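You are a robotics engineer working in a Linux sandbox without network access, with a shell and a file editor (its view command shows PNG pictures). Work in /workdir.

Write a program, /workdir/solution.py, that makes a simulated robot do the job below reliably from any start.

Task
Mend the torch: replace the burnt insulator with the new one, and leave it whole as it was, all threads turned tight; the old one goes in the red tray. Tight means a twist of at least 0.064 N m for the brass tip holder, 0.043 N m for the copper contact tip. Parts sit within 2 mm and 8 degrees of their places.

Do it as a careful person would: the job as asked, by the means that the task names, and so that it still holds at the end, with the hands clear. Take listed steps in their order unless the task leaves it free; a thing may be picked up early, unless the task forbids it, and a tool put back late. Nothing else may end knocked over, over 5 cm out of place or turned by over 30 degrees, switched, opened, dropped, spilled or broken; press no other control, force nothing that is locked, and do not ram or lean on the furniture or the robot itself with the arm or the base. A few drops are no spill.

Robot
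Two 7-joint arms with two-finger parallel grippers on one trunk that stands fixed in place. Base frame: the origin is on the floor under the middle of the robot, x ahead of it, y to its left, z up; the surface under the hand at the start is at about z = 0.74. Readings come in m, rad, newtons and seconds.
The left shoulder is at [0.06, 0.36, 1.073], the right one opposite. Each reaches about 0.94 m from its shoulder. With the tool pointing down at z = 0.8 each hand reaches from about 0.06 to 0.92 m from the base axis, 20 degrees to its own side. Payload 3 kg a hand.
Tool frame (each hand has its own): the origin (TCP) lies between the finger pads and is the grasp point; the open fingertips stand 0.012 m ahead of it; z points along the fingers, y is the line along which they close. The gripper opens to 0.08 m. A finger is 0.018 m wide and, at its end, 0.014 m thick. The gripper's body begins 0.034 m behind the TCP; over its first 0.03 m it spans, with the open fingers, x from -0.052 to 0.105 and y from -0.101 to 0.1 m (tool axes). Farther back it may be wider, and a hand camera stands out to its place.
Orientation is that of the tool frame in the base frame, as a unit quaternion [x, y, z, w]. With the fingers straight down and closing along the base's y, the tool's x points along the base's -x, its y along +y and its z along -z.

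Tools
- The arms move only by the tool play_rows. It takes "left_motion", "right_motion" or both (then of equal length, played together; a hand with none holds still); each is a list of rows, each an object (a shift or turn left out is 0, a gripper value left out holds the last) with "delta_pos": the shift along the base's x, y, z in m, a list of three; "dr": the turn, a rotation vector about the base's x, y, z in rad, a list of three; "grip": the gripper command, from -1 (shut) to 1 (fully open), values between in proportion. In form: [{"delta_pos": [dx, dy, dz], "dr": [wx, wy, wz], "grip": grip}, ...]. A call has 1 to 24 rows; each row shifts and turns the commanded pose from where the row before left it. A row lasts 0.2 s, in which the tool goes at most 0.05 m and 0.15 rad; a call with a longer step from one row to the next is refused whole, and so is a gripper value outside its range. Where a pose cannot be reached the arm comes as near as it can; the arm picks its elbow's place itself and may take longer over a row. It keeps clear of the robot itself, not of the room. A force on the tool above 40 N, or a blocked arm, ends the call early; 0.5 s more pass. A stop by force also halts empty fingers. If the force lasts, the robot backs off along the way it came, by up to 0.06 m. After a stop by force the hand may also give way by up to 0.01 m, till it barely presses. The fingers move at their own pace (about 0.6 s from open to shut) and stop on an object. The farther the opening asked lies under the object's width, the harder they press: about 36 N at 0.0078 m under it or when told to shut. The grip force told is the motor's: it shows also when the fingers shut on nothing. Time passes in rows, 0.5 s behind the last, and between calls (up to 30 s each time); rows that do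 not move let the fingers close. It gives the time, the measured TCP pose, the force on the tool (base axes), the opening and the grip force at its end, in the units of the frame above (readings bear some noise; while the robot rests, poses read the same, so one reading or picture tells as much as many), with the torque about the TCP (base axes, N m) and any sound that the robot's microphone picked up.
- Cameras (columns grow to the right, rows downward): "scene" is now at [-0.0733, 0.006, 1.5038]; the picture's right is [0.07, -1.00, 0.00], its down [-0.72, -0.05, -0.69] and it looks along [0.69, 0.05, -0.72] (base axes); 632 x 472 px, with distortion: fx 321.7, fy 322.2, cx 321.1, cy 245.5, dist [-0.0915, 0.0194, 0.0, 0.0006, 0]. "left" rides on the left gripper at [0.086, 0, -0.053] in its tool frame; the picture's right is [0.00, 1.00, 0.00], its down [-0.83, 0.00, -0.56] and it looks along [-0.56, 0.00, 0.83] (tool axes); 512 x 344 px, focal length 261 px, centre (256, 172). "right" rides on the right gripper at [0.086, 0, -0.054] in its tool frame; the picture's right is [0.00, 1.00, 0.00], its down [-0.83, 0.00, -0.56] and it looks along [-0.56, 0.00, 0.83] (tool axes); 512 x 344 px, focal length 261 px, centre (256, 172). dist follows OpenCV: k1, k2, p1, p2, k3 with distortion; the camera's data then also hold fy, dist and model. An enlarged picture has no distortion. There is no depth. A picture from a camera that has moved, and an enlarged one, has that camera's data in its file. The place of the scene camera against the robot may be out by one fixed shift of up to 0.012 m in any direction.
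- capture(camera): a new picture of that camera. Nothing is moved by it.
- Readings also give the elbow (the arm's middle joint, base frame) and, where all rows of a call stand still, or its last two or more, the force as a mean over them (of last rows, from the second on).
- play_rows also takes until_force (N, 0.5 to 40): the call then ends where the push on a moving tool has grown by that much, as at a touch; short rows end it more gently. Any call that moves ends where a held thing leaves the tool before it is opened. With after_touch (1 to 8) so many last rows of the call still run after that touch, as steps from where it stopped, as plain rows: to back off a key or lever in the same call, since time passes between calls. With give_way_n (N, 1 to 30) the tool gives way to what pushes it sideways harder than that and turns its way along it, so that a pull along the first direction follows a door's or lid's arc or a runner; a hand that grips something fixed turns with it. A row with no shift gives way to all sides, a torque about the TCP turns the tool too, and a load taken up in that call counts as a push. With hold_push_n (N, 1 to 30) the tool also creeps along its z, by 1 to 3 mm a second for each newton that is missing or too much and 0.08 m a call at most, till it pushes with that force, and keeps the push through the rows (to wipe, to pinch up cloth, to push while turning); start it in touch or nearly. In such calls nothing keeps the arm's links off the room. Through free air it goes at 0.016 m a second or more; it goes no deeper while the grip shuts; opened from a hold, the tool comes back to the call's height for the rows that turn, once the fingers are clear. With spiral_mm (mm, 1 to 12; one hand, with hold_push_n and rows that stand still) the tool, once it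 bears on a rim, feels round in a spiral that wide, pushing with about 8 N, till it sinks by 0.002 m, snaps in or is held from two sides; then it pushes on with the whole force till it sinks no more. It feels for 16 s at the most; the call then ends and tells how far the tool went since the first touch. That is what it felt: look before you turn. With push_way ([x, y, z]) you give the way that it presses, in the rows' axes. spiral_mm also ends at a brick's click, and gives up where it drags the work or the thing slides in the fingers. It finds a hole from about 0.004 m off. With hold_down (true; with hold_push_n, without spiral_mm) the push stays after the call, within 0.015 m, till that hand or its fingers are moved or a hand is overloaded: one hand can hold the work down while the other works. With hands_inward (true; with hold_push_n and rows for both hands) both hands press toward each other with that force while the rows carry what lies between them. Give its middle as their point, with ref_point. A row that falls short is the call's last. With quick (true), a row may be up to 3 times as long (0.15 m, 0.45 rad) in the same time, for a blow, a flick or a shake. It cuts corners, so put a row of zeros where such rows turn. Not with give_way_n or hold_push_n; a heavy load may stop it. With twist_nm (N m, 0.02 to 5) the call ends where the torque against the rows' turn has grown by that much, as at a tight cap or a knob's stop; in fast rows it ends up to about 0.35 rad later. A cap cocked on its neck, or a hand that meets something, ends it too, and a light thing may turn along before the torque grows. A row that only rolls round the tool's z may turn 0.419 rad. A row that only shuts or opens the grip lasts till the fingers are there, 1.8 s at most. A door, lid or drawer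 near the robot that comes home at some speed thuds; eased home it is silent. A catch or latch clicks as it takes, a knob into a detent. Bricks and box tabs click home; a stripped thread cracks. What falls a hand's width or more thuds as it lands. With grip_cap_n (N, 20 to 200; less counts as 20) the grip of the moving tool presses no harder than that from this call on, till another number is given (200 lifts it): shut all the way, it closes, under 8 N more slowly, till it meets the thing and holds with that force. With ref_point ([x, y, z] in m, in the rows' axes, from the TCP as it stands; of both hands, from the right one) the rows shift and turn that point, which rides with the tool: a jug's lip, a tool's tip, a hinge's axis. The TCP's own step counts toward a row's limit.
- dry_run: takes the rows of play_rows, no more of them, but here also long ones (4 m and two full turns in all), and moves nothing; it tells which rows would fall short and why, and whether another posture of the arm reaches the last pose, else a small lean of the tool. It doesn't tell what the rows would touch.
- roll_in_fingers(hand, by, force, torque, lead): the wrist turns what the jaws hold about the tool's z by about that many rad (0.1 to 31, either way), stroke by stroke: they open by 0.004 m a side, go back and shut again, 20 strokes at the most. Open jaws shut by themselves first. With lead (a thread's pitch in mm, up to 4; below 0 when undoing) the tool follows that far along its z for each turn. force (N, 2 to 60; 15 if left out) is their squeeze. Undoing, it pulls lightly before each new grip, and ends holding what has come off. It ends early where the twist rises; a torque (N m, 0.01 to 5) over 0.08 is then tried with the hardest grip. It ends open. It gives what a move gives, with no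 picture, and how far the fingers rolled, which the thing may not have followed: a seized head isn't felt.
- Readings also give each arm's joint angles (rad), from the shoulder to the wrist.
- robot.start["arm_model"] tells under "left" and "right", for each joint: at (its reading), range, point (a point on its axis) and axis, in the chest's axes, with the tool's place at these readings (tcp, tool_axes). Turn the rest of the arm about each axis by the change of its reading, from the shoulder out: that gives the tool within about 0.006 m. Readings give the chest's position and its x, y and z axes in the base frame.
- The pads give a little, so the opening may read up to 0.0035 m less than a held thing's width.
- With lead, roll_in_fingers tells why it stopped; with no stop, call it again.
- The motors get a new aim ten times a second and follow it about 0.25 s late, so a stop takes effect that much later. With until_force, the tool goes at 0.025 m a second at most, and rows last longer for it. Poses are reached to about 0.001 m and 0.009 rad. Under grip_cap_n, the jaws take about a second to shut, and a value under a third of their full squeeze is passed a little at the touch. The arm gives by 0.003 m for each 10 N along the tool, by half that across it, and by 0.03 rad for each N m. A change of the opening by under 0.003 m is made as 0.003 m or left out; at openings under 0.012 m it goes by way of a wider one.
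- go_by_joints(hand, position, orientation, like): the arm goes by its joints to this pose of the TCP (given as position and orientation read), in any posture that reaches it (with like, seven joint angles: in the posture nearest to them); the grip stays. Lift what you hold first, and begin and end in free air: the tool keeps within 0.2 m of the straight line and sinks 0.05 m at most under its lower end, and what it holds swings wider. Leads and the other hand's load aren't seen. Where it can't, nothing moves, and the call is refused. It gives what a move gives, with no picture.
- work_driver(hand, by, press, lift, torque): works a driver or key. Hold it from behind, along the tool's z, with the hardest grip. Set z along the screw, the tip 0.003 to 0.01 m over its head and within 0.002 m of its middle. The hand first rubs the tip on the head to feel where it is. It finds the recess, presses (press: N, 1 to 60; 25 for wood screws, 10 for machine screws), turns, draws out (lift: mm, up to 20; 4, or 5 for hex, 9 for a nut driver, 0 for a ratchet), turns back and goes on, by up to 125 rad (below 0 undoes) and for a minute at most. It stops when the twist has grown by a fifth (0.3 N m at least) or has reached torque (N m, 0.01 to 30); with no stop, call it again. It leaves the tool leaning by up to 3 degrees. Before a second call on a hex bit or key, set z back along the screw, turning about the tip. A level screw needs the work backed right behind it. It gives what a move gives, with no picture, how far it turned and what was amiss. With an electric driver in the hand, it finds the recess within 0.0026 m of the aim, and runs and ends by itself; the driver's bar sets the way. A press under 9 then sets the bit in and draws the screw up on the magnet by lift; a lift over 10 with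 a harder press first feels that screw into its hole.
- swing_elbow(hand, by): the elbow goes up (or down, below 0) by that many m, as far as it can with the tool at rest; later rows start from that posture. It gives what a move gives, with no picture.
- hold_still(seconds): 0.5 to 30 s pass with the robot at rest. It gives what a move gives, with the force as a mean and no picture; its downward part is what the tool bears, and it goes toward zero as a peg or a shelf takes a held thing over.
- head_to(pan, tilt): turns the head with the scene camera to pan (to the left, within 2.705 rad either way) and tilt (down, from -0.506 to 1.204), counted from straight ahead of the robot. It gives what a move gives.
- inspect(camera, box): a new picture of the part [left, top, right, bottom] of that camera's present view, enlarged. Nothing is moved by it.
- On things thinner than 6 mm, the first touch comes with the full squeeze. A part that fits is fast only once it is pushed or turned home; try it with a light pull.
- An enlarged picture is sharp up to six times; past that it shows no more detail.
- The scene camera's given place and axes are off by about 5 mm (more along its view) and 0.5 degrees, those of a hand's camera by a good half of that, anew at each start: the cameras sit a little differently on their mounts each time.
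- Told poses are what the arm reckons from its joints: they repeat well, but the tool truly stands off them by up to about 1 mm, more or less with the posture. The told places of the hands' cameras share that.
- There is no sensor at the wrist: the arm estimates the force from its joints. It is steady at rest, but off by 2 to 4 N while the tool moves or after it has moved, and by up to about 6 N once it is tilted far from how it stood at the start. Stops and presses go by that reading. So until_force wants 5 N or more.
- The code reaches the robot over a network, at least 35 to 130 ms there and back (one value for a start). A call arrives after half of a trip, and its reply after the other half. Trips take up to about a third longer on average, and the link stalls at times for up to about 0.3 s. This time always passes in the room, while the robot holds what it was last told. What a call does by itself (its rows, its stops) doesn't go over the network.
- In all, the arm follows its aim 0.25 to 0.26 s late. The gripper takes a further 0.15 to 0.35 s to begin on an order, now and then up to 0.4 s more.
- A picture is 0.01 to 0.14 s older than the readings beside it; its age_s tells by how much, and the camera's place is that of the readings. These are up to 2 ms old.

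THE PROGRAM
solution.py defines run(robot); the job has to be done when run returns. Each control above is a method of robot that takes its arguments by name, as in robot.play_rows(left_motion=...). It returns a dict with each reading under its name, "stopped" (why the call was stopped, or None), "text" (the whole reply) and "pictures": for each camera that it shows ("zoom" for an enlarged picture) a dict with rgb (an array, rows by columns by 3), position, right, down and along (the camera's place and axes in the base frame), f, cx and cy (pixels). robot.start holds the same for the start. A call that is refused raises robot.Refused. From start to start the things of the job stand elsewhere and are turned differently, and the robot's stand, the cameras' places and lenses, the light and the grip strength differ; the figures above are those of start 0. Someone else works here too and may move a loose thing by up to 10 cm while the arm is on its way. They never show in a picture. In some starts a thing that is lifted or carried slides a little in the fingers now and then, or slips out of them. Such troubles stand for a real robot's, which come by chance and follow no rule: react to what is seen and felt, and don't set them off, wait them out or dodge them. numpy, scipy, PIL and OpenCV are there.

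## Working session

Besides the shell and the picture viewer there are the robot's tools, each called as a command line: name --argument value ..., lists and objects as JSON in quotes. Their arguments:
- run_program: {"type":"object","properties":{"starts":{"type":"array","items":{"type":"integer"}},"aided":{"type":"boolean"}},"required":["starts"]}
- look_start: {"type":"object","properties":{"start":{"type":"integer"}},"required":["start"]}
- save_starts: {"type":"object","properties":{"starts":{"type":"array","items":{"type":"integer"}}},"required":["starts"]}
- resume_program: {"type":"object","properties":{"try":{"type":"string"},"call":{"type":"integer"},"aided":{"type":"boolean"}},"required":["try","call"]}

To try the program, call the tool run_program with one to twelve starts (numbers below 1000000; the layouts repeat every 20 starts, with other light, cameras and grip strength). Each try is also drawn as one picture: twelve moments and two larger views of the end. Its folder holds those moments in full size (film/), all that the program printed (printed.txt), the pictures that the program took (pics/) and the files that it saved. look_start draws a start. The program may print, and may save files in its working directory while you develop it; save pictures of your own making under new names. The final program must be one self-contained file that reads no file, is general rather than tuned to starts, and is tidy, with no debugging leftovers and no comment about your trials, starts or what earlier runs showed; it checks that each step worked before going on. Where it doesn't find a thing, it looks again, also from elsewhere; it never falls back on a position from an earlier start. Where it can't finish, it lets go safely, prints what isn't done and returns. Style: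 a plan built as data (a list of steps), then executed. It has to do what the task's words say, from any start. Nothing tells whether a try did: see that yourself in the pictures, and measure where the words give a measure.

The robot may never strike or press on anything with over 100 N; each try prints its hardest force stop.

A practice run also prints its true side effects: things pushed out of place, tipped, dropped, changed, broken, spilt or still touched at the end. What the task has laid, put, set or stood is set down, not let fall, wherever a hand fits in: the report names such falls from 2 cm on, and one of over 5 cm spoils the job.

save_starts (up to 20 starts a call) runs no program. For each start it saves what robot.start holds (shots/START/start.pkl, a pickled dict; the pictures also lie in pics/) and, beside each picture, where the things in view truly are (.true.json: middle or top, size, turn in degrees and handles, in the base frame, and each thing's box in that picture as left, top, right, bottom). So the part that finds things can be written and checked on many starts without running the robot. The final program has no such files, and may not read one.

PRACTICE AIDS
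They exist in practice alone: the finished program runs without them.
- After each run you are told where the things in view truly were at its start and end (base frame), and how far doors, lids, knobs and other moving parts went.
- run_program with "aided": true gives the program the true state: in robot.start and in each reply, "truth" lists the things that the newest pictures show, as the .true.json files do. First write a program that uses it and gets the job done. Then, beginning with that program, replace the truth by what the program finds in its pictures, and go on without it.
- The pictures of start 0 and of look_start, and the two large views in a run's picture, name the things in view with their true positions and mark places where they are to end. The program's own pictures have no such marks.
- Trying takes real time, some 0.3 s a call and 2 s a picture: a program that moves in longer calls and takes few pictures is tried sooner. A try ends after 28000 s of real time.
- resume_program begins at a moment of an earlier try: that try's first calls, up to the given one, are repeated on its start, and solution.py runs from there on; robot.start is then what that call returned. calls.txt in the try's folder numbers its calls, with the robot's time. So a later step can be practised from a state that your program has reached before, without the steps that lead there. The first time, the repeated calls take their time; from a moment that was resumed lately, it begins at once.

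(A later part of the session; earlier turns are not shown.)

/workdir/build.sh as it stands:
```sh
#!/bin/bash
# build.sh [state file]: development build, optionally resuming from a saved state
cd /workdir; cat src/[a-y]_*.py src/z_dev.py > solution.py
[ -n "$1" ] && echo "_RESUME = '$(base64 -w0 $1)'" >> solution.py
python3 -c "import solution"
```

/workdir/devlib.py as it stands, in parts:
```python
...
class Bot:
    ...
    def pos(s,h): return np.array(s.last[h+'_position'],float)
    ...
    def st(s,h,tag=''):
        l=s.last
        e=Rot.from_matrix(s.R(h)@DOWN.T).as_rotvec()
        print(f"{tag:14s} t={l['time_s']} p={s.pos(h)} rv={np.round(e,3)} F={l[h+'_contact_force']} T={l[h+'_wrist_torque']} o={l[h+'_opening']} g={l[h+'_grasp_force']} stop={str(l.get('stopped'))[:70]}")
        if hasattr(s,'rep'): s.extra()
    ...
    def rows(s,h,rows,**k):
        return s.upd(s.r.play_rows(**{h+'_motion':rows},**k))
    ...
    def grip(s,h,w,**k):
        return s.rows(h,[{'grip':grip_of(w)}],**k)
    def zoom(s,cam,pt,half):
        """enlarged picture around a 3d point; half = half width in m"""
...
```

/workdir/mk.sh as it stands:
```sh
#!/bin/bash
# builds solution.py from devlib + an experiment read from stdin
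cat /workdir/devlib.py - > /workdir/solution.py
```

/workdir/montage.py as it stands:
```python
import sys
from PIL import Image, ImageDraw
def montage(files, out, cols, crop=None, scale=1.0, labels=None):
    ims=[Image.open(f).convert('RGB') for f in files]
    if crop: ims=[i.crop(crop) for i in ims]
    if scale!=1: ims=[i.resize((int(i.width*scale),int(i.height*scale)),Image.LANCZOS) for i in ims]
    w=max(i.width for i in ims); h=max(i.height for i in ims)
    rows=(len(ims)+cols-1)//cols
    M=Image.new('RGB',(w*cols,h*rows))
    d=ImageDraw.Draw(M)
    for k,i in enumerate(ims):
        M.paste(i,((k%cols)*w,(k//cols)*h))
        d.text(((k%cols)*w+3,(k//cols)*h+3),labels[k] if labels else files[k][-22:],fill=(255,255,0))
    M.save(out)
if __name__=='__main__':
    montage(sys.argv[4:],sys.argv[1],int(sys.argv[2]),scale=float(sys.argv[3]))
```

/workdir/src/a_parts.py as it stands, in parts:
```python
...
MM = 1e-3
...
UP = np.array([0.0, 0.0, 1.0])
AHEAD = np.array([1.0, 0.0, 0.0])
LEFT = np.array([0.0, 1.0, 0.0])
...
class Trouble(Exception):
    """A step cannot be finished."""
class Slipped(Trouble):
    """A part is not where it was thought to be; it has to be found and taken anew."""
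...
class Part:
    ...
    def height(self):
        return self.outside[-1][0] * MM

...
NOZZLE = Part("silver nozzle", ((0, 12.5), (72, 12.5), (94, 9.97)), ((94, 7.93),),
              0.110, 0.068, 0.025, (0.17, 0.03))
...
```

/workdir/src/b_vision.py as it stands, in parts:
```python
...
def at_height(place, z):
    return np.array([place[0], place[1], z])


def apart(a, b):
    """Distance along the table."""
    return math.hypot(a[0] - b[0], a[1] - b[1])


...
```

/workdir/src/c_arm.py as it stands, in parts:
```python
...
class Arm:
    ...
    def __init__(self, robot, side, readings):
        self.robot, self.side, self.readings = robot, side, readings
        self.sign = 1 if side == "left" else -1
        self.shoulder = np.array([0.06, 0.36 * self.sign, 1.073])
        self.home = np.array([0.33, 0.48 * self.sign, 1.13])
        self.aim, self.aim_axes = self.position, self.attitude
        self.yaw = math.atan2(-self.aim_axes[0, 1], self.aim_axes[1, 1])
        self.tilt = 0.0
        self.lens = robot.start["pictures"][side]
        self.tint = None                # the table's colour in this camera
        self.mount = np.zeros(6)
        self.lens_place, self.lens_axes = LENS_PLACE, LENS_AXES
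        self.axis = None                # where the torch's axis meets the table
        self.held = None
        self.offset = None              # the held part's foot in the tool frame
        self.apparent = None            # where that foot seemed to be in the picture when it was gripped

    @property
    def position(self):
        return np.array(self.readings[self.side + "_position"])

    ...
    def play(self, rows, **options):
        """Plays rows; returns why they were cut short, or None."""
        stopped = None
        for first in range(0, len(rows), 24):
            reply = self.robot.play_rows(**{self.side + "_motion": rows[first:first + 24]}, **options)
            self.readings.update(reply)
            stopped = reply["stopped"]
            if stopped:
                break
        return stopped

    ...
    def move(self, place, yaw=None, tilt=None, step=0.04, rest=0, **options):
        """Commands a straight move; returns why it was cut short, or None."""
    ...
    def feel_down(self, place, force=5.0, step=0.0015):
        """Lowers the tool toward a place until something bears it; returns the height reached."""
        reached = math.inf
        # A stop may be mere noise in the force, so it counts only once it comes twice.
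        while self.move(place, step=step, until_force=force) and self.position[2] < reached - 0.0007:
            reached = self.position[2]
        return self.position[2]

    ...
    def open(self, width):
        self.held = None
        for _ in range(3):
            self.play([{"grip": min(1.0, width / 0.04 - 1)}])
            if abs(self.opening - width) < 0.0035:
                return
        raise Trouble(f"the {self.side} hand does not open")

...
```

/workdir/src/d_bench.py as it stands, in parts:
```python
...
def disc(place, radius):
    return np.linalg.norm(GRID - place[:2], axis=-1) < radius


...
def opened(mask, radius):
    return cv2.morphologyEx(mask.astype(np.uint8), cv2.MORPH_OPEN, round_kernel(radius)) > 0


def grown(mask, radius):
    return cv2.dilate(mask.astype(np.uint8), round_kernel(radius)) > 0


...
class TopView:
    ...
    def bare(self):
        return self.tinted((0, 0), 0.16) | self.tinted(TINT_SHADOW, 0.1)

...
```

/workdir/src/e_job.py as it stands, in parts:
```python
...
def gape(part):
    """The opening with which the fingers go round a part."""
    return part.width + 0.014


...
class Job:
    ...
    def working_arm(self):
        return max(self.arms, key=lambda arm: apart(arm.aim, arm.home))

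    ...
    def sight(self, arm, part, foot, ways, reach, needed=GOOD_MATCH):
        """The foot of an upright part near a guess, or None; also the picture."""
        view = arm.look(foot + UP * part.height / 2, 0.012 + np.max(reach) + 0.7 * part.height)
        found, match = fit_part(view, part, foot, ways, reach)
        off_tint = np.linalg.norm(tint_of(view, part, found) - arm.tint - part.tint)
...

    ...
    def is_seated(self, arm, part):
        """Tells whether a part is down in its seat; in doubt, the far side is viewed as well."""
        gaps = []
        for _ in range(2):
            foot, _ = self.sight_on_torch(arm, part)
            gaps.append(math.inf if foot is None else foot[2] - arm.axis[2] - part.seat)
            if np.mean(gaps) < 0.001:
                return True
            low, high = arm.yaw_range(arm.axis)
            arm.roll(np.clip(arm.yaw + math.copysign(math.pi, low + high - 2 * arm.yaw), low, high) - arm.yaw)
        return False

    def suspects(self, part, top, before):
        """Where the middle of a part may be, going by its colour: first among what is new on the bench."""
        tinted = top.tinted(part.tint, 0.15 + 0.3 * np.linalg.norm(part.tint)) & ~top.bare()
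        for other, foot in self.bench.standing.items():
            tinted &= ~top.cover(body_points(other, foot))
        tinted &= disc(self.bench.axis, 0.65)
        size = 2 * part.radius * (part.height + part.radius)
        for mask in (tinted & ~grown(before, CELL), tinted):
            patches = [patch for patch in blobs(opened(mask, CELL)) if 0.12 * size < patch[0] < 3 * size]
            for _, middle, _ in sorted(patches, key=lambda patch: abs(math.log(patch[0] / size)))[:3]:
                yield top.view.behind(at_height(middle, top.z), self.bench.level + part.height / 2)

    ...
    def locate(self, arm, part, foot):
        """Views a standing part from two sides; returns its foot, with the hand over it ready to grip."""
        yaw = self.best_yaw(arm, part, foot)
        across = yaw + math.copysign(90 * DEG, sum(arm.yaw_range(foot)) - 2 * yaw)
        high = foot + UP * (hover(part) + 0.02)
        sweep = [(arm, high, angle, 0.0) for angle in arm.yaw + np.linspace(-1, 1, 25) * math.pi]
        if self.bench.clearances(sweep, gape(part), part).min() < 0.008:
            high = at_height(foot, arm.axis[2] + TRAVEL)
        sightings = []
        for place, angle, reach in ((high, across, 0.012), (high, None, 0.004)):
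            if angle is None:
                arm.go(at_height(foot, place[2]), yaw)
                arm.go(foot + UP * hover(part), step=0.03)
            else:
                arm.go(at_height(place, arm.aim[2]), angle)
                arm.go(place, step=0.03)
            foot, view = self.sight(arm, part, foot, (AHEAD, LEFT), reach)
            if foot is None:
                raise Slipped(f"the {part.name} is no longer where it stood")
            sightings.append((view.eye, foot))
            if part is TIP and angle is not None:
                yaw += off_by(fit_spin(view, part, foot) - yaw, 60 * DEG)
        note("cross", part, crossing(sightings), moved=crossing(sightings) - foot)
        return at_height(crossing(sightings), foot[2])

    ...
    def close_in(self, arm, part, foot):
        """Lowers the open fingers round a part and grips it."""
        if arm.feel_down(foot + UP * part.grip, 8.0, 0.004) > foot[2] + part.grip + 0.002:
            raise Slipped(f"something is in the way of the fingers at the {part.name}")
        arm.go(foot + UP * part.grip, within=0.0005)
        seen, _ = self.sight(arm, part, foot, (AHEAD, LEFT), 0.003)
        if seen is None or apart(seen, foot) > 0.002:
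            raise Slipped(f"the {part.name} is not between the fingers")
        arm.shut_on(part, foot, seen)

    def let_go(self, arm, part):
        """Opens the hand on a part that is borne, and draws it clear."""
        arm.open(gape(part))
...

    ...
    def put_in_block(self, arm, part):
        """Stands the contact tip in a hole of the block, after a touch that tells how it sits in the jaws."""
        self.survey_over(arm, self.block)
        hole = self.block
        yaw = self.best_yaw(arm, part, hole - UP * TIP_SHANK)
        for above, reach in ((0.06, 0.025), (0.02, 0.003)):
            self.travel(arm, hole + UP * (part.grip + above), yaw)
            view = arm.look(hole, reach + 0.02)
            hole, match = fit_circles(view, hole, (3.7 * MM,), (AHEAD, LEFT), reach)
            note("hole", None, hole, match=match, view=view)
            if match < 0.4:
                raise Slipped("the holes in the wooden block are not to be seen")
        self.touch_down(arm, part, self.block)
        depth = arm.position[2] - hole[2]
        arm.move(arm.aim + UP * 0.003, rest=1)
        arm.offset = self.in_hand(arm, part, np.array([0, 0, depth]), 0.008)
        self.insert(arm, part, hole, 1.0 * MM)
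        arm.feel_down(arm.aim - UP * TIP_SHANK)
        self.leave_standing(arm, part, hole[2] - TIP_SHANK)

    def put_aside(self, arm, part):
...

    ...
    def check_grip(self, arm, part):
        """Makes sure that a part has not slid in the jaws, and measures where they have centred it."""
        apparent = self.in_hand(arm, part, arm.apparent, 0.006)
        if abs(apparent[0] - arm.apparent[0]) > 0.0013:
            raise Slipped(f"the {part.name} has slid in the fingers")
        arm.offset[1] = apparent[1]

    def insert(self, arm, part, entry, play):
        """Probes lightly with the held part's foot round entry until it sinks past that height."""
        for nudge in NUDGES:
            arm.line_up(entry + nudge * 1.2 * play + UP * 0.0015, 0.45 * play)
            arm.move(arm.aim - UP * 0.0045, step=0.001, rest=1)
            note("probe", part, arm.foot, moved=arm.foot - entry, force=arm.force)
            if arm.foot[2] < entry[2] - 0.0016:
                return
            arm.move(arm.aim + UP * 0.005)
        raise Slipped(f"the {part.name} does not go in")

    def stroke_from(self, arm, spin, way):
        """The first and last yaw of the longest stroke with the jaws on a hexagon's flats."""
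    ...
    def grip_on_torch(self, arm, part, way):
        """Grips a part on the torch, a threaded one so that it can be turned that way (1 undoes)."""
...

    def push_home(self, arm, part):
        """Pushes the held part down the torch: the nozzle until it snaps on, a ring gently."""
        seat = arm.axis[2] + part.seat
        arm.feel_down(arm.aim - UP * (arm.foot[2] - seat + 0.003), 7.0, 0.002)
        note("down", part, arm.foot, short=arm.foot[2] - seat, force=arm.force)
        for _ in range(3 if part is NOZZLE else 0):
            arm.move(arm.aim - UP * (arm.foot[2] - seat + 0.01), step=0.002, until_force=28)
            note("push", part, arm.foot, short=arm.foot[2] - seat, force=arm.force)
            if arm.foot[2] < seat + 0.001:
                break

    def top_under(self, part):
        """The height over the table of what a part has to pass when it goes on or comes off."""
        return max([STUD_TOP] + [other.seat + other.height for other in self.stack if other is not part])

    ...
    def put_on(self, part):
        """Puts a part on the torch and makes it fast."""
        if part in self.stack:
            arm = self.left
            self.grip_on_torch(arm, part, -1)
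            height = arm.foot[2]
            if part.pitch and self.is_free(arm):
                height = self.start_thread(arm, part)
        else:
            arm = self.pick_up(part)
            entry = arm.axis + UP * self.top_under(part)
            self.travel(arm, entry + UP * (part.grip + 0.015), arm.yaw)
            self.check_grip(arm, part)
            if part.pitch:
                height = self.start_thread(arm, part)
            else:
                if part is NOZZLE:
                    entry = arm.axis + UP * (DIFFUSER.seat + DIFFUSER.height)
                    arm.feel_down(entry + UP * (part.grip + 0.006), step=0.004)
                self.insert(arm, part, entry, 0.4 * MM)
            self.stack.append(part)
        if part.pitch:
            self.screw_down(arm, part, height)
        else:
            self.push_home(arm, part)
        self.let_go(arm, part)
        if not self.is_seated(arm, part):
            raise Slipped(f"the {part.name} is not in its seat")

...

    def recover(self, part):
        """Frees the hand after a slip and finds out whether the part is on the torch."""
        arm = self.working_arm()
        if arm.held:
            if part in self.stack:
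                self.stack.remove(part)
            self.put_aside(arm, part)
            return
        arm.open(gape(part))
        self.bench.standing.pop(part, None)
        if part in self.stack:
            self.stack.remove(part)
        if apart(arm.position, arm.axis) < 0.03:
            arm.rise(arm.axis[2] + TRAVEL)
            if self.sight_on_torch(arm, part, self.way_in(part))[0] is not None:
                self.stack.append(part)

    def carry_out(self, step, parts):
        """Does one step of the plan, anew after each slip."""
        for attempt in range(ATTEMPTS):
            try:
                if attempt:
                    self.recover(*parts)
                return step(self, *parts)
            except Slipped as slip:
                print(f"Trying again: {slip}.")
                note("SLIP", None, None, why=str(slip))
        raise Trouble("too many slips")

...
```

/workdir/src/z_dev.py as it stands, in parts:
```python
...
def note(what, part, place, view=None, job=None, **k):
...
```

```bash
cd /workdir && echo --- 2; tail -8 runs/022_start2/log.txt | cut -c1-150; echo --- 7; grep -A9 "fit the new" runs/022_start7/log.txt | cut -c1-150; tail -14 runs/022_start7/log.txt | cut -c1-200; echo; grep -h "probe\|touch\|down \|push \|in hand" runs/022_start[15]/log.txt | sed 's/@\[[^]]*\]//' | cut -c1-110; grep -h "cross" runs/022_start[157]/log.txt | sed 's/.*cross//; s/@\[[^]]*\]//' | tr '\n' ';'
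```

```text
--- 2
[341] sight insula @[546.5 95.1 740.9] err=[ -4.5 175.1 -127.1] tilt=0 yaw=-90.0 match=0.29 tint=0.49 moved=[-8.49 3.81 0. ]
[345] sight insula @[ 489. -595.9 740.1] err=[ -62. -515.9 -127.9] tilt=0 yaw=-90.0 match=0.03 tint=0.11 moved=[-17.79 -9.71 0. ]
[352] sight insula @[ 669. -102.5 740.1] err=[ 118. -22.5 -127.9] tilt=0 yaw=-90.0 match=0.13 tint=0.76 moved=[-19.47 0.4 0. ]
[356] sight insula @[667.8 515.2 740.9] err=[ 116.8 595.2 -127.1] tilt=0 yaw=-90.0 match=0.06 tint=0.41 moved=[-10.44 -4.81 0. ]
[358] sight insula @[640. 465.5 740.9] err=[ 89. 545.5 -127.1] tilt=0 yaw=-90.0 match=0.09 tint=0.18 moved=[-6.42 15.5 0. ]
[360] sight insula @[632.8 95.4 740.9] err=[ 81.8 175.4 -127.1] tilt=0 yaw=-90.0 match=0.19 tint=0.39 moved=[4.17 0.52 0. ]
[362] sight insula @[539.3 488.8 740.9] err=[ -11.7 568.8 -127.1] tilt=0 yaw=-90.0 match=0.09 tint=0.23 moved=[ 7.05 -9.76 0. ]
[364] sight insula @[659.2 297.7 740.9] err=[ 108.2 377.7 -127.1] tilt=0 yaw=-90.0 match=0.17 tint=0.74 moved=[-6.96 -9.19 0. ]
--- 7
== [318] t=437.5 fit the new insulator
[326] sight insula @[557.1 -6.7 740.4] err=[-0.9 -0.7 0.4] tilt=0 yaw=0.0 match=0.66 tint=0.33 moved=[-1.28 0.61 0. ]
[329] sight insula @[555.8 -10.1 740.4] err=[ -6.2 -58.1 0.4] tilt=0 yaw=-1.0 match=0.01 tint=0.88 moved=[-1.25 -3.41 0. ]
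[329] SLIP why=the new insulator is no longer where it stood
[336] sight insula @[562.3 46.2 740.4] err=[ 0.3 -1.8 0.4] tilt=0 yaw=-1.0 match=0.63 tint=0.03 moved=[-0.59 0.17 0. ]
[343] sight insula @[562. 47.2 740.4] err=[ 0. -0.8 0.4] tilt=0 yaw=-1.0 match=0.63 tint=0.03 moved=[-0.3 0.97 0. ]
[346] sight insula @[561.8 47.7 740.4] err=[-0.2 -0.3 0.4] tilt=0 yaw=-1.0 match=0.62 tint=0.2 moved=[-0.19 0.49 0. ]
[346] cross insula @[561.8 47.2 740. ] moved=[-0.01 -0.49 -0.36]
[351] sight insula @[562.2 48.8 740.4] err=[0.2 0.8 0.4] tilt=0 yaw=-1.0 match=0.59 tint=0.18 moved=[0.4 1.6 0. ]
[358] in hand insula @[599.3 -79.2 910.2] err=[-0.7 0.8 1.2] tilt=0 yaw=-1.0 match=0.45 moved=[-0.17 -0.38 -0. ]
[650] sight tip @[599.5 -80.5 912.4] err=[-0.5 -0.5 0.4] tilt=0 yaw=-121.0 match=0.4 tint=0.03 moved=[ 0. 0. -2.95]
== [650] t=867.8 push the nozzle on
[657] sight nozzle @[447.9 310.9 740.4] err=[-1.1 0.9 0.4] tilt=0 yaw=-91.0 match=0.48 tint=0.1 moved=[-0.46 0.64 0. ]
[660] sight nozzle @[448.3 310.3 740.4] err=[-0.7 0.3 0.4] tilt=0 yaw=-91.0 match=0.47 tint=0.02 moved=[ 0.36 -0.55 0. ]
[660] cross nozzle @[447.9 310.4 740.3] moved=[-0.37 0.02 -0.13]
[665] sight nozzle @[448.3 310. 740.4] err=[-0.7 -0. 0.4] tilt=0 yaw=-91.0 match=0.4 tint=0.03 moved=[ 0.38 -0.41 0. ]
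[672] in hand nozzle @[599.8 -81.1 956.9] err=[-0.2 -1.1 0.9] tilt=1 yaw=-91.0 match=0.35 moved=[-0.83 0.56 -0. ]
[678] probe nozzle @[599.3 -80.6 915. ] moved=[-0.21 -0.06 -3.4 ] force=[1.8 2.4 0.7]
[685] down nozzle @[600.1 -80.7 856.4] short=6.0 force=[2.8 1.4 0.2]
[686] push nozzle @[600.5 -80.7 852. ] short=1.6 force=[-1. 6.4 20.1]
   [687] heard: snap
[688] push nozzle @[600.4 -80.6 848.5] short=-1.9 force=[1.9 1.8 0.9]
   [692] heard: pop
   [692] STOP stopped in row 5 (left hand): the force on the tool passed its limit at 45 N (the readings are from after the stop); the commanded pose is n

[166] in hand tip  err=[-0.9 -0.4 -0.1] tilt=0 yaw=-120.0 match=0.35 moved=[-0.11 -0.48 -0. ]
[168] probe tip  moved=[ 0.58 -0.05 -3.1 ] force=[1.2 2.6 1.1]
[350] in hand insula  err=[0.4 0.3 0.1] tilt=0 yaw=147.0 match=0.5 moved=[-0.04 0.48 -0. ]
[360] probe insula  moved=[ 0.49 0.06 -2.9 ] force=[1.8 1.9 0.8]
[364] down insula  short=0.1 force=[ 1.2 2.8 -1. ]
[388] in hand ring  err=[0.3 0.2 0.6] tilt=0 yaw=-115.0 match=0.51 moved=[ 0.45 -0.24 -0. ]
[391] probe ring  moved=[ 0.06 0.26 -2.3 ] force=[-1. 2. -0.6]
[395] down ring  short=0.4 force=[1.8 1.3 0.6]
[419] in hand holder  err=[ 0.6 0.1 -0.1] tilt=0 yaw=-74.0 match=0.61 moved=[-0.16 -0.73 0. ]
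[427] touch holder  moved=[ 0.19 -0.31 1.2 ] force=[2.1 0.7 0.6]
[509] in hand diffus  err=[1.3 0.5 0.1] tilt=0 yaw=-91.0 match=0.46 moved=[-0.58 -0.8 -0. ]
[518] probe diffus  moved=[0.09 0.26 0.1 ] force=[0.6 3.1 7.7]
[522] probe diffus  moved=[ 0.65 0.16 -3.1 ] force=[0.7 0.9 1.4]
[526] down diffus  short=12.3 force=[1.5 1.8 1.5]
[551] in hand tip  err=[ 0.8 -0.5 0. ] tilt=0 yaw=-120.0 match=0.44 moved=[-0.61 0.33 0. ]
[558] touch tip  moved=[-0.04 -0.12 0.4 ] force=[2. 1.2 0.7]
== [638] t=879.0 push the nozzle on
[661] in hand nozzle  err=[ 2.5 0. -0.9] tilt=0 yaw=-91.0 match=0.47 moved=[-1.06 -0.35 0. ]
[664] probe nozzle  moved=[ 0.44 0.14 -2. ] force=[ 1. 1. -0.7]
[669] down nozzle  short=4.3 force=[ 1.8 0.1 -0.3]
[670] push nozzle  short=-1.1 force=[ 0.2 1.6 19.5]
[176] in hand tip  err=[ 0.7 -0.7 0.3] tilt=0 yaw=-120.0 match=0.35 moved=[-1.77 -0.29 0. ]
[179] probe tip  moved=[ 0.05 -0.33 -3.1 ] force=[ 0.6 -1.1 0. ]
[365] in hand insula  err=[0.6 0.3 0.4] tilt=0 yaw=152.0 match=0.51 moved=[-0.13 0.12 0. ]
[375] probe insula  moved=[ 0.26 0.22 -2.6 ] force=[ 0. -1.4 -0.5]
[376] down insula  short=0.1 force=[-1.3 -0.2 5.2]
[402] in hand ring  err=[ 0.9 -0.1 0.4] tilt=0 yaw=-59.0 match=0.56 moved=[-1.2 -1.14 -0. ]
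[405] probe ring  moved=[-0.11 0.29 -3. ] force=[ 0.6 -2.5 -1.8]
[406] down ring  short=-0.5 force=[ 1. -2.7 3. ]
[432] in hand holder  err=[-0.1 -0.5 0.3] tilt=0 yaw=-73.0 match=0.64 moved=[0.49 0.12 0. ]
[440] touch holder  moved=[-0.51 0.19 0.8 ] force=[-3.5 -0.9 0.2]
[514] in hand diffus  err=[-0.4 0. 1. ] tilt=0 yaw=-89.0 match=0.32 moved=[0.28 0.08 0. ]
[517] probe diffus  moved=[-0.01 -0.4 0.4 ] force=[-1.8 0.6 6.9]
[525] probe diffus  moved=[0.49 0. 0.3 ] force=[-3.2 -0.4 7.1]
[533] probe diffus  moved=[-0.31 -0.2 0.4 ] force=[-1.6 -0.3 8. ]
[547] probe diffus  moved=[ 0.29 0.3 -3. ] force=[ 0.3 -2.7 -0.7]
[551] down diffus  short=12.3 force=[-0.2 -2.8 -1.6]
[577] in hand tip  err=[ 1. -0.5 0.7] tilt=0 yaw=-120.0 match=0.39 moved=[-0.69 -0.15 0. ]
[584] touch tip  moved=[ 0.16 -0.02 0.8 ] force=[ 0.1 -2.2 -1. ]
== [659] t=917.4 push the nozzle on
[682] in hand nozzle  err=[0.3 0.1 0.3] tilt=0 yaw=-90.0 match=0.39 moved=[ 1.28 -0.76 -0. ]
[694] probe nozzle  moved=[ 0.07 0.1 -3.2 ] force=[-0.5 -0.8 -3.2]
[699] down nozzle  short=5.7 force=[ 0.1 -1.9 -1.7]
[700] push nozzle  short=0.11 force=[-4.5 -1.6 20.3]
 insula  moved=[-0.12 0.45 0.35]; ring  moved=[-0.43 0. 0.37]; holder  moved=[ 0.11 0.11 -0.1 ]; diffus  moved=[ 0.46 0. -0.52]; tip  moved=[-0.7 0.02 0.77]; nozzle  moved=[-0.52 0. 0.68]; insula  moved=[ 0.37 -0.01 -0.31]; ring  moved=[ 0.17 0.09 -0.11]; holder  moved=[ 0.06 0.06 -0.04]; diffus  moved=[ 0.1 0. -0.33]; tip  moved=[-0.06 -0. 0.16]; nozzle  moved=[-0.08 -0. 0.35]; insula  moved=[-0.01 -0.49 -0.36]; ring  moved=[-0.11 0.46 0.39]; holder  moved=[ 0.17 -0.01 0.14]; diffus  moved=[ 0.34 -0.01 -0.39]; tip  moved=[ 0.03 -0. 0.19]; nozzle  moved=[-0.37 0.02 -0.13];
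```

```bash
cd /workdir && grep -A2 "put the burnt" runs/022_start2/log.txt | cut -c1-150; grep SLIP runs/022_start5/log.txt; sed -n '684,693p' runs/022_start7/calls.txt; ./mk.sh <<'EOF'
def run(robot):
    b=Bot(robot); b.st('left','start')
    for k in range(3):
        b.grip('left',0.039); b.st('left','open')
    b.zoom('left',b.pos('left'),0.04); b.zoom('scene',b.pos('left'),0.08)
EOF
```

```text
== [315] t=470.0 put the burnt insulator in the tray
[321] sight insula @[549.9 -78.8 869.2] err=[-1.1 1.2 1.2] tilt=0 yaw=-90.0 match=0.21 tint=0.02 moved=[ 0. 0. -11.92]
[321] SLIP why=the burnt insulator is not on the torch
684 920.8 s play_rows
685 921.8 s play_rows
686 923.9 s play_rows
687 925.2 s play_rows
688 926.2 s play_rows
689 931.7 s play_rows
690 932.5 s play_rows
691 933.2 s play_rows
692 934.6 s play_rows
```

resume_program --try "runs/022_start7" --call 688

```text
start 7: the program ran to its end; ended at 933 s after 5 calls; force stops 1, the hardest at 49 N; side effects: mig nozzle is still touched; picture: runs/023_start7/film.png
truly, at the start (base frame, m): new insulator middle [0.558, -0.006, 0.746], turned 0.0 degrees; copper contact tip middle [0.6, -0.08, 0.927], turned -90.0 degrees; silver nozzle middle [0.6, -0.08, 0.897], turned -90.0 degrees; mig scrap top [0.678, -0.254, 0.744], turned -90.0 degrees; grooved yellow roller middle [0.575, 0.23, 0.746], turned -90.0 degrees; grooved yellow roller middle [0.643, 0.23, 0.746], turned -90.0 degrees
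truly, at the end (base frame, m): new insulator middle [0.6, -0.08, 0.874], turned -1.0 degrees; silver nozzle middle [0.601, -0.08, 0.897], turned -91.0 degrees; burnt insulator middle [0.674, -0.253, 0.75], turned -74.0 degrees; mig scrap top [0.678, -0.254, 0.744], turned -90.0 degrees; red tray middle [0.678, -0.254, 0.752], turned -90.0 degrees; torch leaflet middle [0.934, -0.165, 0.873], turned -101.0 degrees; grooved yellow roller middle [0.575, 0.23, 0.746], turned -90.0 degrees; grooved yellow roller middle [0.643, 0.23, 0.746], turned -90.0 degrees; plain black roller middle [0.575, 0.3, 0.746], turned -90.0 degrees; grooved blue roller middle [0.643, 0.3, 0.746], turned -90.0 degrees; red axle cap middle [0.711, 0.3, 0.746], turned -90.0 degrees
start          t=926.2 p=[ 0.6009 -0.0805  0.9172] rv=[ 0.    -0.004  0.004] F=[1.9, 1.8, 0.9] T=[-0.22, 0.2, -0.08] o=0.0247 g=33.7 stop=None
open           t=931.7 p=[ 0.601  -0.0806  0.9172] rv=[ 0.002 -0.002  0.004] F=[-0.6, 3.0, 1.6] T=[-0.21, 0.19, -0.08] o=0.0247 g=0.0 stop=None
   >> ['stops so far: 1, the hardest at 49 N']
open           t=932.5 p=[ 0.601  -0.0806  0.9172] rv=[ 0.002 -0.002  0.004] F=[-0.7, 3.1, 1.6] T=[-0.2, 0.19, -0.05] o=0.0247 g=0.1 stop=None
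   >> ['stops so far: 1, the hardest at 49 N']
open           t=933.2 p=[ 0.601  -0.0806  0.9172] rv=[ 0.002 -0.002  0.004] F=[-0.6, 3.0, 1.7] T=[-0.2, 0.2, -0.06] o=0.0247 g=0.1 stop=None
   >> ['stops so far: 1, the hardest at 49 N']
```

```bash
cd /workdir && ./mk.sh <<'EOF'
def run(robot):
    b=Bot(robot); b.st('left','start')
    b.grip('left',0.039); b.st('left','open39'); print(b.rep['text'][-700:])
    b.rows('left',[{'delta_pos':[0,0,0]}]*5); b.st('left','wait')
    b.grip('left',0.045); b.st('left','open45')
    b.grip('left',0.08); b.st('left','open80')
    b.rows('left',[{'delta_pos':[0,0,0.0005],'grip':0.5}]*3); b.st('left','move')
EOF
python3 montage.py pics/m.png 2 1 $(ls runs/023_start7/pics/*zoom.png | tail -2)
```

```text
(no output)
```

resume_program --try "runs/022_start7" --call 688

```text
start 7: the program ran to its end; ended at 943 s after 5 calls; force stops 0; side effects: none; picture: runs/024_start7/film.png
truly, at the start (base frame, m): new insulator middle [0.558, -0.006, 0.746], turned 0.0 degrees; copper contact tip middle [0.6, -0.08, 0.927], turned -90.0 degrees; silver nozzle middle [0.6, -0.08, 0.897], turned -90.0 degrees; mig scrap top [0.678, -0.254, 0.744], turned -90.0 degrees; grooved yellow roller middle [0.575, 0.23, 0.746], turned -90.0 degrees; grooved yellow roller middle [0.643, 0.23, 0.746], turned -90.0 degrees
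truly, at the end (base frame, m): silver nozzle middle [0.6, -0.079, 0.897], turned -91.0 degrees; burnt insulator middle [0.674, -0.253, 0.75], turned -74.0 degrees; mig scrap top [0.678, -0.254, 0.744], turned -90.0 degrees; red tray middle [0.678, -0.254, 0.752], turned -90.0 degrees; torch leaflet middle [0.934, -0.165, 0.873], turned -101.0 degrees
start          t=926.2 p=[ 0.6009 -0.0805  0.9172] rv=[ 0.    -0.004  0.004] F=[1.9, 1.8, 0.9] T=[-0.22, 0.2, -0.08] o=0.0247 g=33.7 stop=None
open39         t=931.7 p=[ 0.601  -0.0806  0.9172] rv=[ 0.002 -0.002  0.004] F=[-0.6, 3.0, 1.6] T=[-0.21, 0.19, -0.08] o=0.0247 g=0.0 stop=None
   >> ['stops so far: 1, the hardest at 49 N']
oint angles: [1.173, 0.719, -0.611, 1.564, 0.461, 1.007, 0.431]
left_elbow: [0.204, 0.1401, 1.266]
right_position: [0.3294, -0.4794, 1.1296]
right_orientation: [0.0, 1.0, 0.001, -0.001]
right_contact_force: [0.0, 0.5, -0.1]
right_mean force: [0.02, 0.53, -0.04]
right_wrist_torque: [-0.25, -0.18, 0.07]
right_opening: 0.0317
right_grasp_force: 0.2
right_joint angles: [-0.103, -0.887, -0.243, 2.649, -0.19, 1.37, -0.22]
right_elbow: [-0.1349, -0.3601, 1.335]
left joints allow a turn about the tool's z of: [4.712, -1.745]
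chest position: [0.0, -0.0001, 1.073]
chest axes: [[1.0, 0.0, 0.0001], [0.0, 1.0, 0.0], [-0.0001, 0.0, 1.0]]
head pan, tilt: [-0.255, 0.805]
stops so far: 1, the hardest at 49 N
wait           t=933.3 p=[ 0.601  -0.0806  0.9172] rv=[ 0.002 -0.002  0.004] F=[-0.6, 3.0, 1.5] T=[-0.2, 0.19, -0.05] o=0.0247 g=0.1 stop=None
   >> ['stops so far: 1, the hardest at 49 N']
open45         t=938.8 p=[ 0.601  -0.0807  0.9172] rv=[ 0.004 -0.002  0.004] F=[-0.9, 3.3, 1.6] T=[-0.2, 0.17, -0.04] o=0.025 g=0.0 stop=None
   >> ['stops so far: 1, the hardest at 49 N']
open80         t=941.0 p=[ 0.6018 -0.0808  0.9172] rv=[-0.002 -0.006  0.004] F=[2.3, 1.9, 0.5] T=[-0.33, 0.18, -0.06] o=0.0799 g=0.1 stop=None
   >> ['stops so far: 1, the hardest at 49 N']
move           t=942.5 p=[ 0.6014 -0.0807  0.9184] rv=[-0.002 -0.006  0.004] F=[2.4, 1.1, 0.9] T=[-0.21, 0.21, -0.09] o=0.06 g=0.1 stop=None
   >> ['stops so far: 1, the hardest at 49 N']
```

View /workdir/pics/m.png

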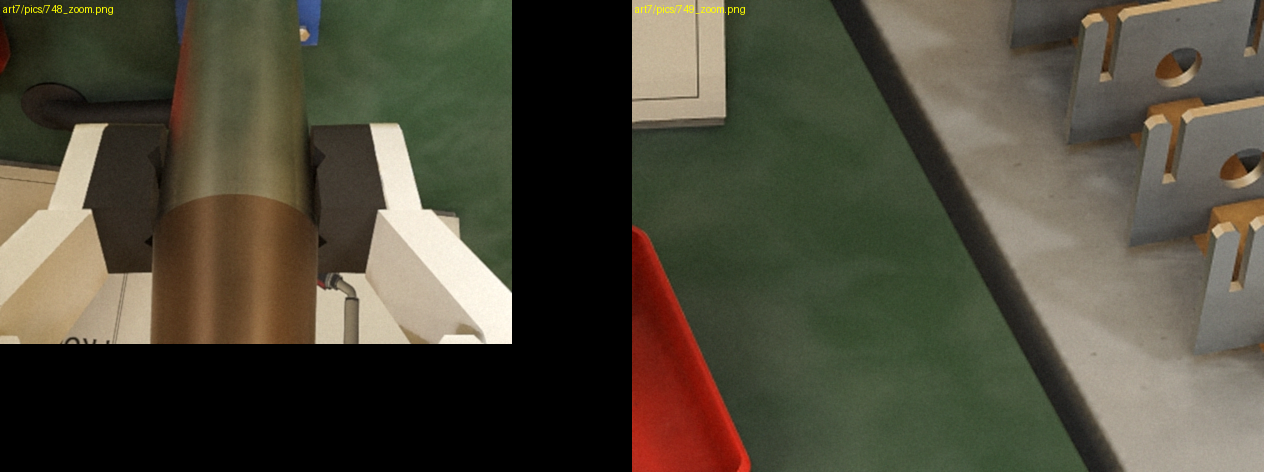

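```bash
cd /workdir && grep -c "snap" runs/022_start[15]/log.txt runs/019_start3/log.txt; python3 - <<'EOF'
p='src/c_arm.py'; s=open(p).read()
s=s.replace('''        self.held = None
        for _ in range(3):
            self.play([{"grip": min(1.0, width / 0.04 - 1)}])
            if abs(self.opening - width) < 0.0035:
                return
        raise Trouble(f"the {self.side} hand does not open")
''','''        """Opens the jaws to a width; by way of a wider one if they stick."""
        for wanted in (width, 0.06, width, 0.08, width):
            self.play([{"grip": wanted / 0.04 - 1}])
            if abs(self.opening - width) < 0.0035:
                self.held = None
                return
        raise Trouble(f"the {self.side} hand does not open")
''')
s=s.replace('''            stopped = reply["stopped"]
''','''            self.snapped |= "heard: snap" in reply["text"]
            stopped = reply["stopped"]
''').replace('''        self.offset = None  ''','''        self.snapped = False
        self.offset = None  ''')
open(p,'w').write(s)

p='src/e_job.py'; s=open(p).read()
def rep(a,b):
    global s
    assert a in s, a
    s=s.replace(a,b)
rep('''        seen, _ = self.sight(arm, part, foot, (AHEAD, LEFT), 0.003)
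        if seen is None or apart(seen, foot) > 0.002:
            raise Slipped(f"the {part.name} is not between the fingers")
''','''        seen = None
        if part not in self.stack:
            seen, _ = self.sight(arm, part, foot, (AHEAD, LEFT), 0.004)
            if seen is None or apart(seen, foot) > 0.003:
                raise Slipped(f"the {part.name} is not between the fingers")
''')
rep('''        if foot is None:
            raise Slipped(f"the {part.name} is not on the torch")
''','''        if foot is None:
            foot = arm.axis + UP * part.seat    # hard to see, or gone: the jaws will tell
''')
rep('''> 0.0013:''','''> 0.0018:''')
rep('''        """Probes lightly with the held part's foot round entry until it sinks past that height."""''','''        """Probes lightly with the held part's foot round entry; tells whether it has sunk past that height."""''')
rep('''                return
            arm.move(arm.aim + UP * 0.005)
        raise Slipped(f"the {part.name} does not go in")
''','''                return True
            arm.move(arm.aim + UP * 0.005)
        return False
''')
rep('''        self.insert(arm, part, hole, 1.0 * MM)
''','''        if not self.insert(arm, part, hole, 1.0 * MM):
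            raise Slipped(f"the {part.name} does not go into the block")
''')
rep('''                self.insert(arm, part, entry, 0.4 * MM)
''','''                if not self.insert(arm, part, entry, 0.4 * MM):
                    raise Slipped(f"the {part.name} does not go onto the torch")
''')
a=s.index("    def push_home"); b=s.index("    def top_under")
s=s[:a]+'''    def slide_home(self, arm, part):
        """Lowers the held part down the torch, easing it past where it catches."""
        seat = arm.axis[2] + part.seat
        for _ in range(3):
            arm.feel_down(arm.aim - UP * (arm.foot[2] - seat + 0.003), 7.0, 0.002)
            note("down", part, arm.foot, short=arm.foot[2] - seat, force=arm.force)
            if arm.foot[2] < seat + (0.016 if part is NOZZLE else 0.003):
                return
            if not self.insert(arm, part, at_height(arm.axis, arm.foot[2]), 0.4 * MM):
                return

    def snap_home(self, arm, part):
        """Pushes the held nozzle into its seat, harder each time until it is heard to snap."""
        arm.snapped = False
        for force in (22.0, 29.0, 35.0):
            goal = arm.aim - UP * (arm.foot[2] - arm.axis[2] - part.seat + 0.014)
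            arm.move(goal, step=0.0015, until_force=max(5.0, force - arm.force[2]))
            note("push", part, arm.foot, short=arm.foot[2] - arm.axis[2] - part.seat, force=arm.force)
            if arm.snapped:
                break
        arm.move(at_height(arm.aim, arm.position[2]))

'''+s[b:]
rep('''            self.push_home(arm, part)
''','''            self.slide_home(arm, part)
            if part is NOZZLE:
                self.snap_home(arm, part)
''')
a=s.index("    def recover"); b=s.index("    def carry_out")
s=s[:a]+'''    def recover(self, part):
        """Frees the hand after a slip and finds out whether the part is on the torch."""
        arm = self.working_arm()
        if arm.held:
            self.put_aside(arm, part)
            return
        arm.open(gape(part))
        self.bench.standing.pop(part, None)
        self.stack = [other for other in self.stack if other is not part]
        if apart(arm.position, arm.axis) < 0.03:
            self.stack.append(part)
            try:
                self.grip_on_torch(arm, part, 1)
            except Slipped:
                self.stack.remove(part)
            self.let_go(arm, part)

'''+s[b:]
rep('''        tinted &= disc(self.bench.axis, 0.65)
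''','''        tinted &= grown(opened(top.bare() | self.bench.tray, 0.012), 0.05) & disc(self.bench.axis, 0.65)
''')
open(p,'w').write(s)
EOF
./build.sh
```

```text
runs/022_start1/log.txt:1
runs/022_start5/log.txt:1
runs/019_start3/log.txt:1
```

run_program --starts '[8,9,10,11,12,13]' --aided true

```text
start 8: the program ran to its end; ended at 564 s after 393 calls; force stops 0; side effects: none; picture: runs/025_start8/film.png
truly, at the start (base frame, m): new insulator middle [0.499, -0.026, 0.746], turned 130.0 degrees; silver nozzle middle [0.55, 0.02, 0.897], turned -90.0 degrees; mig scrap top [0.605, -0.151, 0.744], turned -81.0 degrees; grooved yellow roller middle [0.593, 0.33, 0.746], turned -90.0 degrees; grooved yellow roller middle [0.525, 0.33, 0.746], turned -90.0 degrees; red axle cap middle [0.661, 0.4, 0.746], turned -90.0 degrees; grooved blue roller middle [0.593, 0.4, 0.746], turned -90.0 degrees; long plain rib middle [0.602, -0.49, 0.77], turned -90.0 degrees; plain black roller middle [0.525, 0.4, 0.746], turned -90.0 degrees; red tray middle [0.605, -0.151, 0.752], turned -81.0 degrees
truly, at the end (base frame, m): new insulator middle [0.499, -0.026, 0.746], turned 130.0 degrees; blue spacer ring middle [0.415, 0.151, 0.744], turned 149.0 degrees; white gas diffuser middle [0.431, 0.1, 0.75], turned 24.0 degrees; brass tip holder middle [0.376, 0.106, 0.755], turned -110.0 degrees; copper contact tip middle [0.574, 0.195, 0.761], turned -119.0 degrees; burnt insulator middle [0.603, -0.149, 0.75], turned 31.0 degrees; mig scrap top [0.605, -0.151, 0.744], turned -81.0 degrees; grooved blue roller middle [0.525, 0.47, 0.746], turned -90.0 degrees; plain black roller middle [0.525, 0.4, 0.746], turned -90.0 degrees; long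 plain rib middle [0.602, -0.49, 0.77], turned -90.0 degrees
Trying again: the white gas diffuser has left the left hand.
Trying again: the white gas diffuser has left the left hand.
Stopped: there is no room for the hand at the new insulator. Not done: fit the new insulator; fit the spacer; screw the tip holder tight; fit the diffuser; screw the contact tip tight; push the nozzle on; check the tray; take the hands away
calls 393 time 563.8 real 393

start 9: the program ran to its end; ended at 169 s after 112 calls; force stops 0; side effects: none; picture: runs/025_start9/film.png
truly, at the start (base frame, m): new insulator middle [0.675, -0.034, 0.746], turned 74.0 degrees; copper contact tip middle [0.55, 0.12, 0.927], turned -90.0 degrees; silver nozzle middle [0.55, 0.12, 0.897], turned -90.0 degrees; mig scrap top [0.45, 0.043, 0.744], turned 154.0 degrees; grooved yellow roller middle [0.525, 0.43, 0.746], turned -90.0 degrees; red tray middle [0.45, 0.043, 0.752], turned 154.0 degrees; long plain rib middle [0.602, -0.39, 0.77], turned -90.0 degrees; long holed plate middle [0.654, -0.39, 0.77], turned -90.0 degrees; grooved yellow roller middle [0.593, 0.43, 0.746], turned -90.0 degrees; long holed plate middle [0.706, -0.39, 0.77], turned -90.0 degrees
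truly, at the end (base frame, m): new insulator middle [0.675, -0.034, 0.746], turned 74.0 degrees; blue spacer ring middle [0.55, 0.12, 0.884], turned -90.0 degrees; white gas diffuser middle [0.55, 0.12, 0.908], turned -92.0 degrees; brass tip holder middle [0.55, 0.12, 0.903], turned -90.0 degrees; copper contact tip middle [0.55, 0.12, 0.927], turned -90.0 degrees; silver nozzle middle [0.422, 0.571, 0.753], turned 176.0 degrees; burnt insulator middle [0.55, 0.12, 0.874], turned -90.0 degrees; mig scrap top [0.45, 0.043, 0.744], turned 154.0 degrees; plain black roller middle [0.525, 0.5, 0.746], turned -90.0 degrees; grooved yellow roller middle [0.525, 0.43, 0.746], turned -90.0 degrees; grooved blue roller middle [0.525, 0.57, 0.746], turned -90.0 degrees
Trying again: the silver nozzle has left the left hand.
Stopped: the silver nozzle is not to be found. Not done: pull off the nozzle; unscrew the contact tip; lift off the diffuser; unscrew the tip holder; lift off the spacer; put the burnt insulator in the tray; fit the new insulator; fit the spacer; screw the tip holder tight; fit the diffuser; screw the contact tip tight; push the nozzle on; check the tray; take the hands away
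calls 112 time 168.8 real 108

start 10: the program ran to its end; ended at 1158 s after 855 calls; force stops 0; side effects: none; picture: runs/025_start10/film.png
truly, at the start (base frame, m): new insulator middle [0.53, 0.012, 0.746], turned 7.0 degrees; copper contact tip middle [0.6, -0.03, 0.927], turned -90.0 degrees; silver nozzle middle [0.6, -0.03, 0.897], turned -90.0 degrees; mig scrap top [0.611, -0.224, 0.744], turned 161.0 degrees; grooved yellow roller middle [0.575, 0.28, 0.746], turned -90.0 degrees; grooved yellow roller middle [0.643, 0.28, 0.746], turned -90.0 degrees; plain black roller middle [0.575, 0.35, 0.746], turned -90.0 degrees; grooved blue roller middle [0.643, 0.35, 0.746], turned -90.0 degrees
truly, at the end (base frame, m): silver nozzle middle [0.6, -0.03, 0.897], turned -90.0 degrees; burnt insulator middle [0.608, -0.22, 0.75], turned -90.0 degrees; mig scrap top [0.611, -0.224, 0.744], turned 161.0 degrees
Trying again: the new insulator is not in its seat.
Trying again: the new insulator is not in its seat.
Trying again: the new insulator is not in its seat.
Trying again: the new insulator is not in its seat.
Trying again: the new insulator is not in its seat.
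The torch is mended.
calls 855 time 1158.3 real 759

start 11: the program ran to its end; ended at 978 s after 711 calls; force stops 0; side effects: none; picture: runs/025_start11/film.png
truly, at the start (base frame, m): new insulator middle [0.517, 0.097, 0.746], turned -1.0 degrees; copper contact tip middle [0.55, 0.02, 0.927], turned -90.0 degrees; silver nozzle middle [0.55, 0.02, 0.897], turned -90.0 degrees; mig scrap top [0.602, -0.144, 0.744], turned -114.0 degrees; grooved yellow roller middle [0.593, 0.33, 0.746], turned -90.0 degrees; grooved yellow roller middle [0.525, 0.33, 0.746], turned -90.0 degrees; red tray middle [0.602, -0.144, 0.752], turned -114.0 degrees; grooved blue roller middle [0.593, 0.4, 0.746], turned -90.0 degrees
truly, at the end (base frame, m): copper contact tip middle [0.55, 0.02, 0.927], turned 120.0 degrees; silver nozzle middle [0.55, 0.02, 0.897], turned -90.0 degrees; burnt insulator middle [0.601, -0.14, 0.75], turned -105.0 degrees; mig scrap top [0.602, -0.144, 0.744], turned -114.0 degrees; red tray middle [0.602, -0.144, 0.752], turned -114.0 degrees; torch leaflet middle [0.854, 0.064, 0.873], turned -74.0 degrees
Stopped: the left arm cannot reach [ 0.6  -0.14  1.03]. Not done: check the tray; take the hands away
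While withdrawing: the left arm cannot reach [ 0.58 -0.07  1.04].
calls 711 time 977.6 real 648

start 12: the program ran to its end; ended at 920 s after 670 calls; force stops 0; side effects: none; picture: runs/025_start12/film.png
truly, at the start (base frame, m): new insulator middle [0.43, 0.219, 0.746], turned -123.0 degrees; copper contact tip middle [0.6, 0.07, 0.927], turned -90.0 degrees; silver nozzle middle [0.6, 0.07, 0.897], turned -90.0 degrees; mig scrap top [0.619, -0.098, 0.744], turned -123.0 degrees; grooved yellow roller middle [0.643, 0.38, 0.746], turned -90.0 degrees; grooved yellow roller middle [0.575, 0.38, 0.746], turned -90.0 degrees; red tray middle [0.619, -0.098, 0.752], turned -123.0 degrees; grooved blue roller middle [0.643, 0.45, 0.746], turned -90.0 degrees; plain black roller middle [0.575, 0.45, 0.746], turned -90.0 degrees; red axle cap middle [0.711, 0.45, 0.746], turned -90.0 degrees
truly, at the end (base frame, m): copper contact tip middle [0.6, 0.07, 0.927], turned -121.0 degrees; silver nozzle middle [0.601, 0.071, 0.897], turned -89.0 degrees; burnt insulator middle [0.617, -0.091, 0.75], turned -89.0 degrees; mig scrap top [0.619, -0.098, 0.744], turned -123.0 degrees; red tray middle [0.619, -0.098, 0.752], turned -123.0 degrees; torch leaflet middle [0.881, 0.089, 0.873], turned -74.0 degrees
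Stopped: the left arm cannot reach [ 0.62 -0.09  1.03]. Not done: check the tray; take the hands away
While withdrawing: the left arm cannot reach [ 0.62 -0.04  1.04].
calls 670 time 920.3 real 629

start 13: the program ran to its end; ended at 1040 s after 723 calls; force stops 0; side effects: none; picture: runs/025_start13/film.png
truly, at the start (base frame, m): new insulator middle [0.495, 0.042, 0.746], turned 81.0 degrees; copper contact tip middle [0.55, -0.08, 0.927], turned -90.0 degrees; silver nozzle middle [0.55, -0.08, 0.897], turned -90.0 degrees; mig scrap top [0.413, -0.093, 0.744], turned -153.0 degrees; grooved yellow roller middle [0.525, 0.23, 0.746], turned -90.0 degrees; grooved yellow roller middle [0.593, 0.23, 0.746], turned -90.0 degrees; plain black roller middle [0.525, 0.3, 0.746], turned -90.0 degrees; grooved blue roller middle [0.593, 0.3, 0.746], turned -90.0 degrees; grooved blue roller middle [0.525, 0.37, 0.746], turned -90.0 degrees; red axle cap middle [0.661, 0.3, 0.746], turned -90.0 degrees; plain black roller middle [0.593, 0.37, 0.746], turned -90.0 degrees
truly, at the end (base frame, m): copper contact tip middle [0.55, -0.08, 0.927], turned 117.0 degrees; silver nozzle middle [0.55, -0.08, 0.897], turned -90.0 degrees; burnt insulator middle [0.417, -0.092, 0.75], turned -88.0 degrees; mig scrap top [0.413, -0.093, 0.744], turned -153.0 degrees; drive gear middle [0.525, 0.61, 0.75], turned -90.0 degrees
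Trying again: the blue spacer ring is not in its seat.
The torch is mended.
calls 723 time 1040.0 real 694
```

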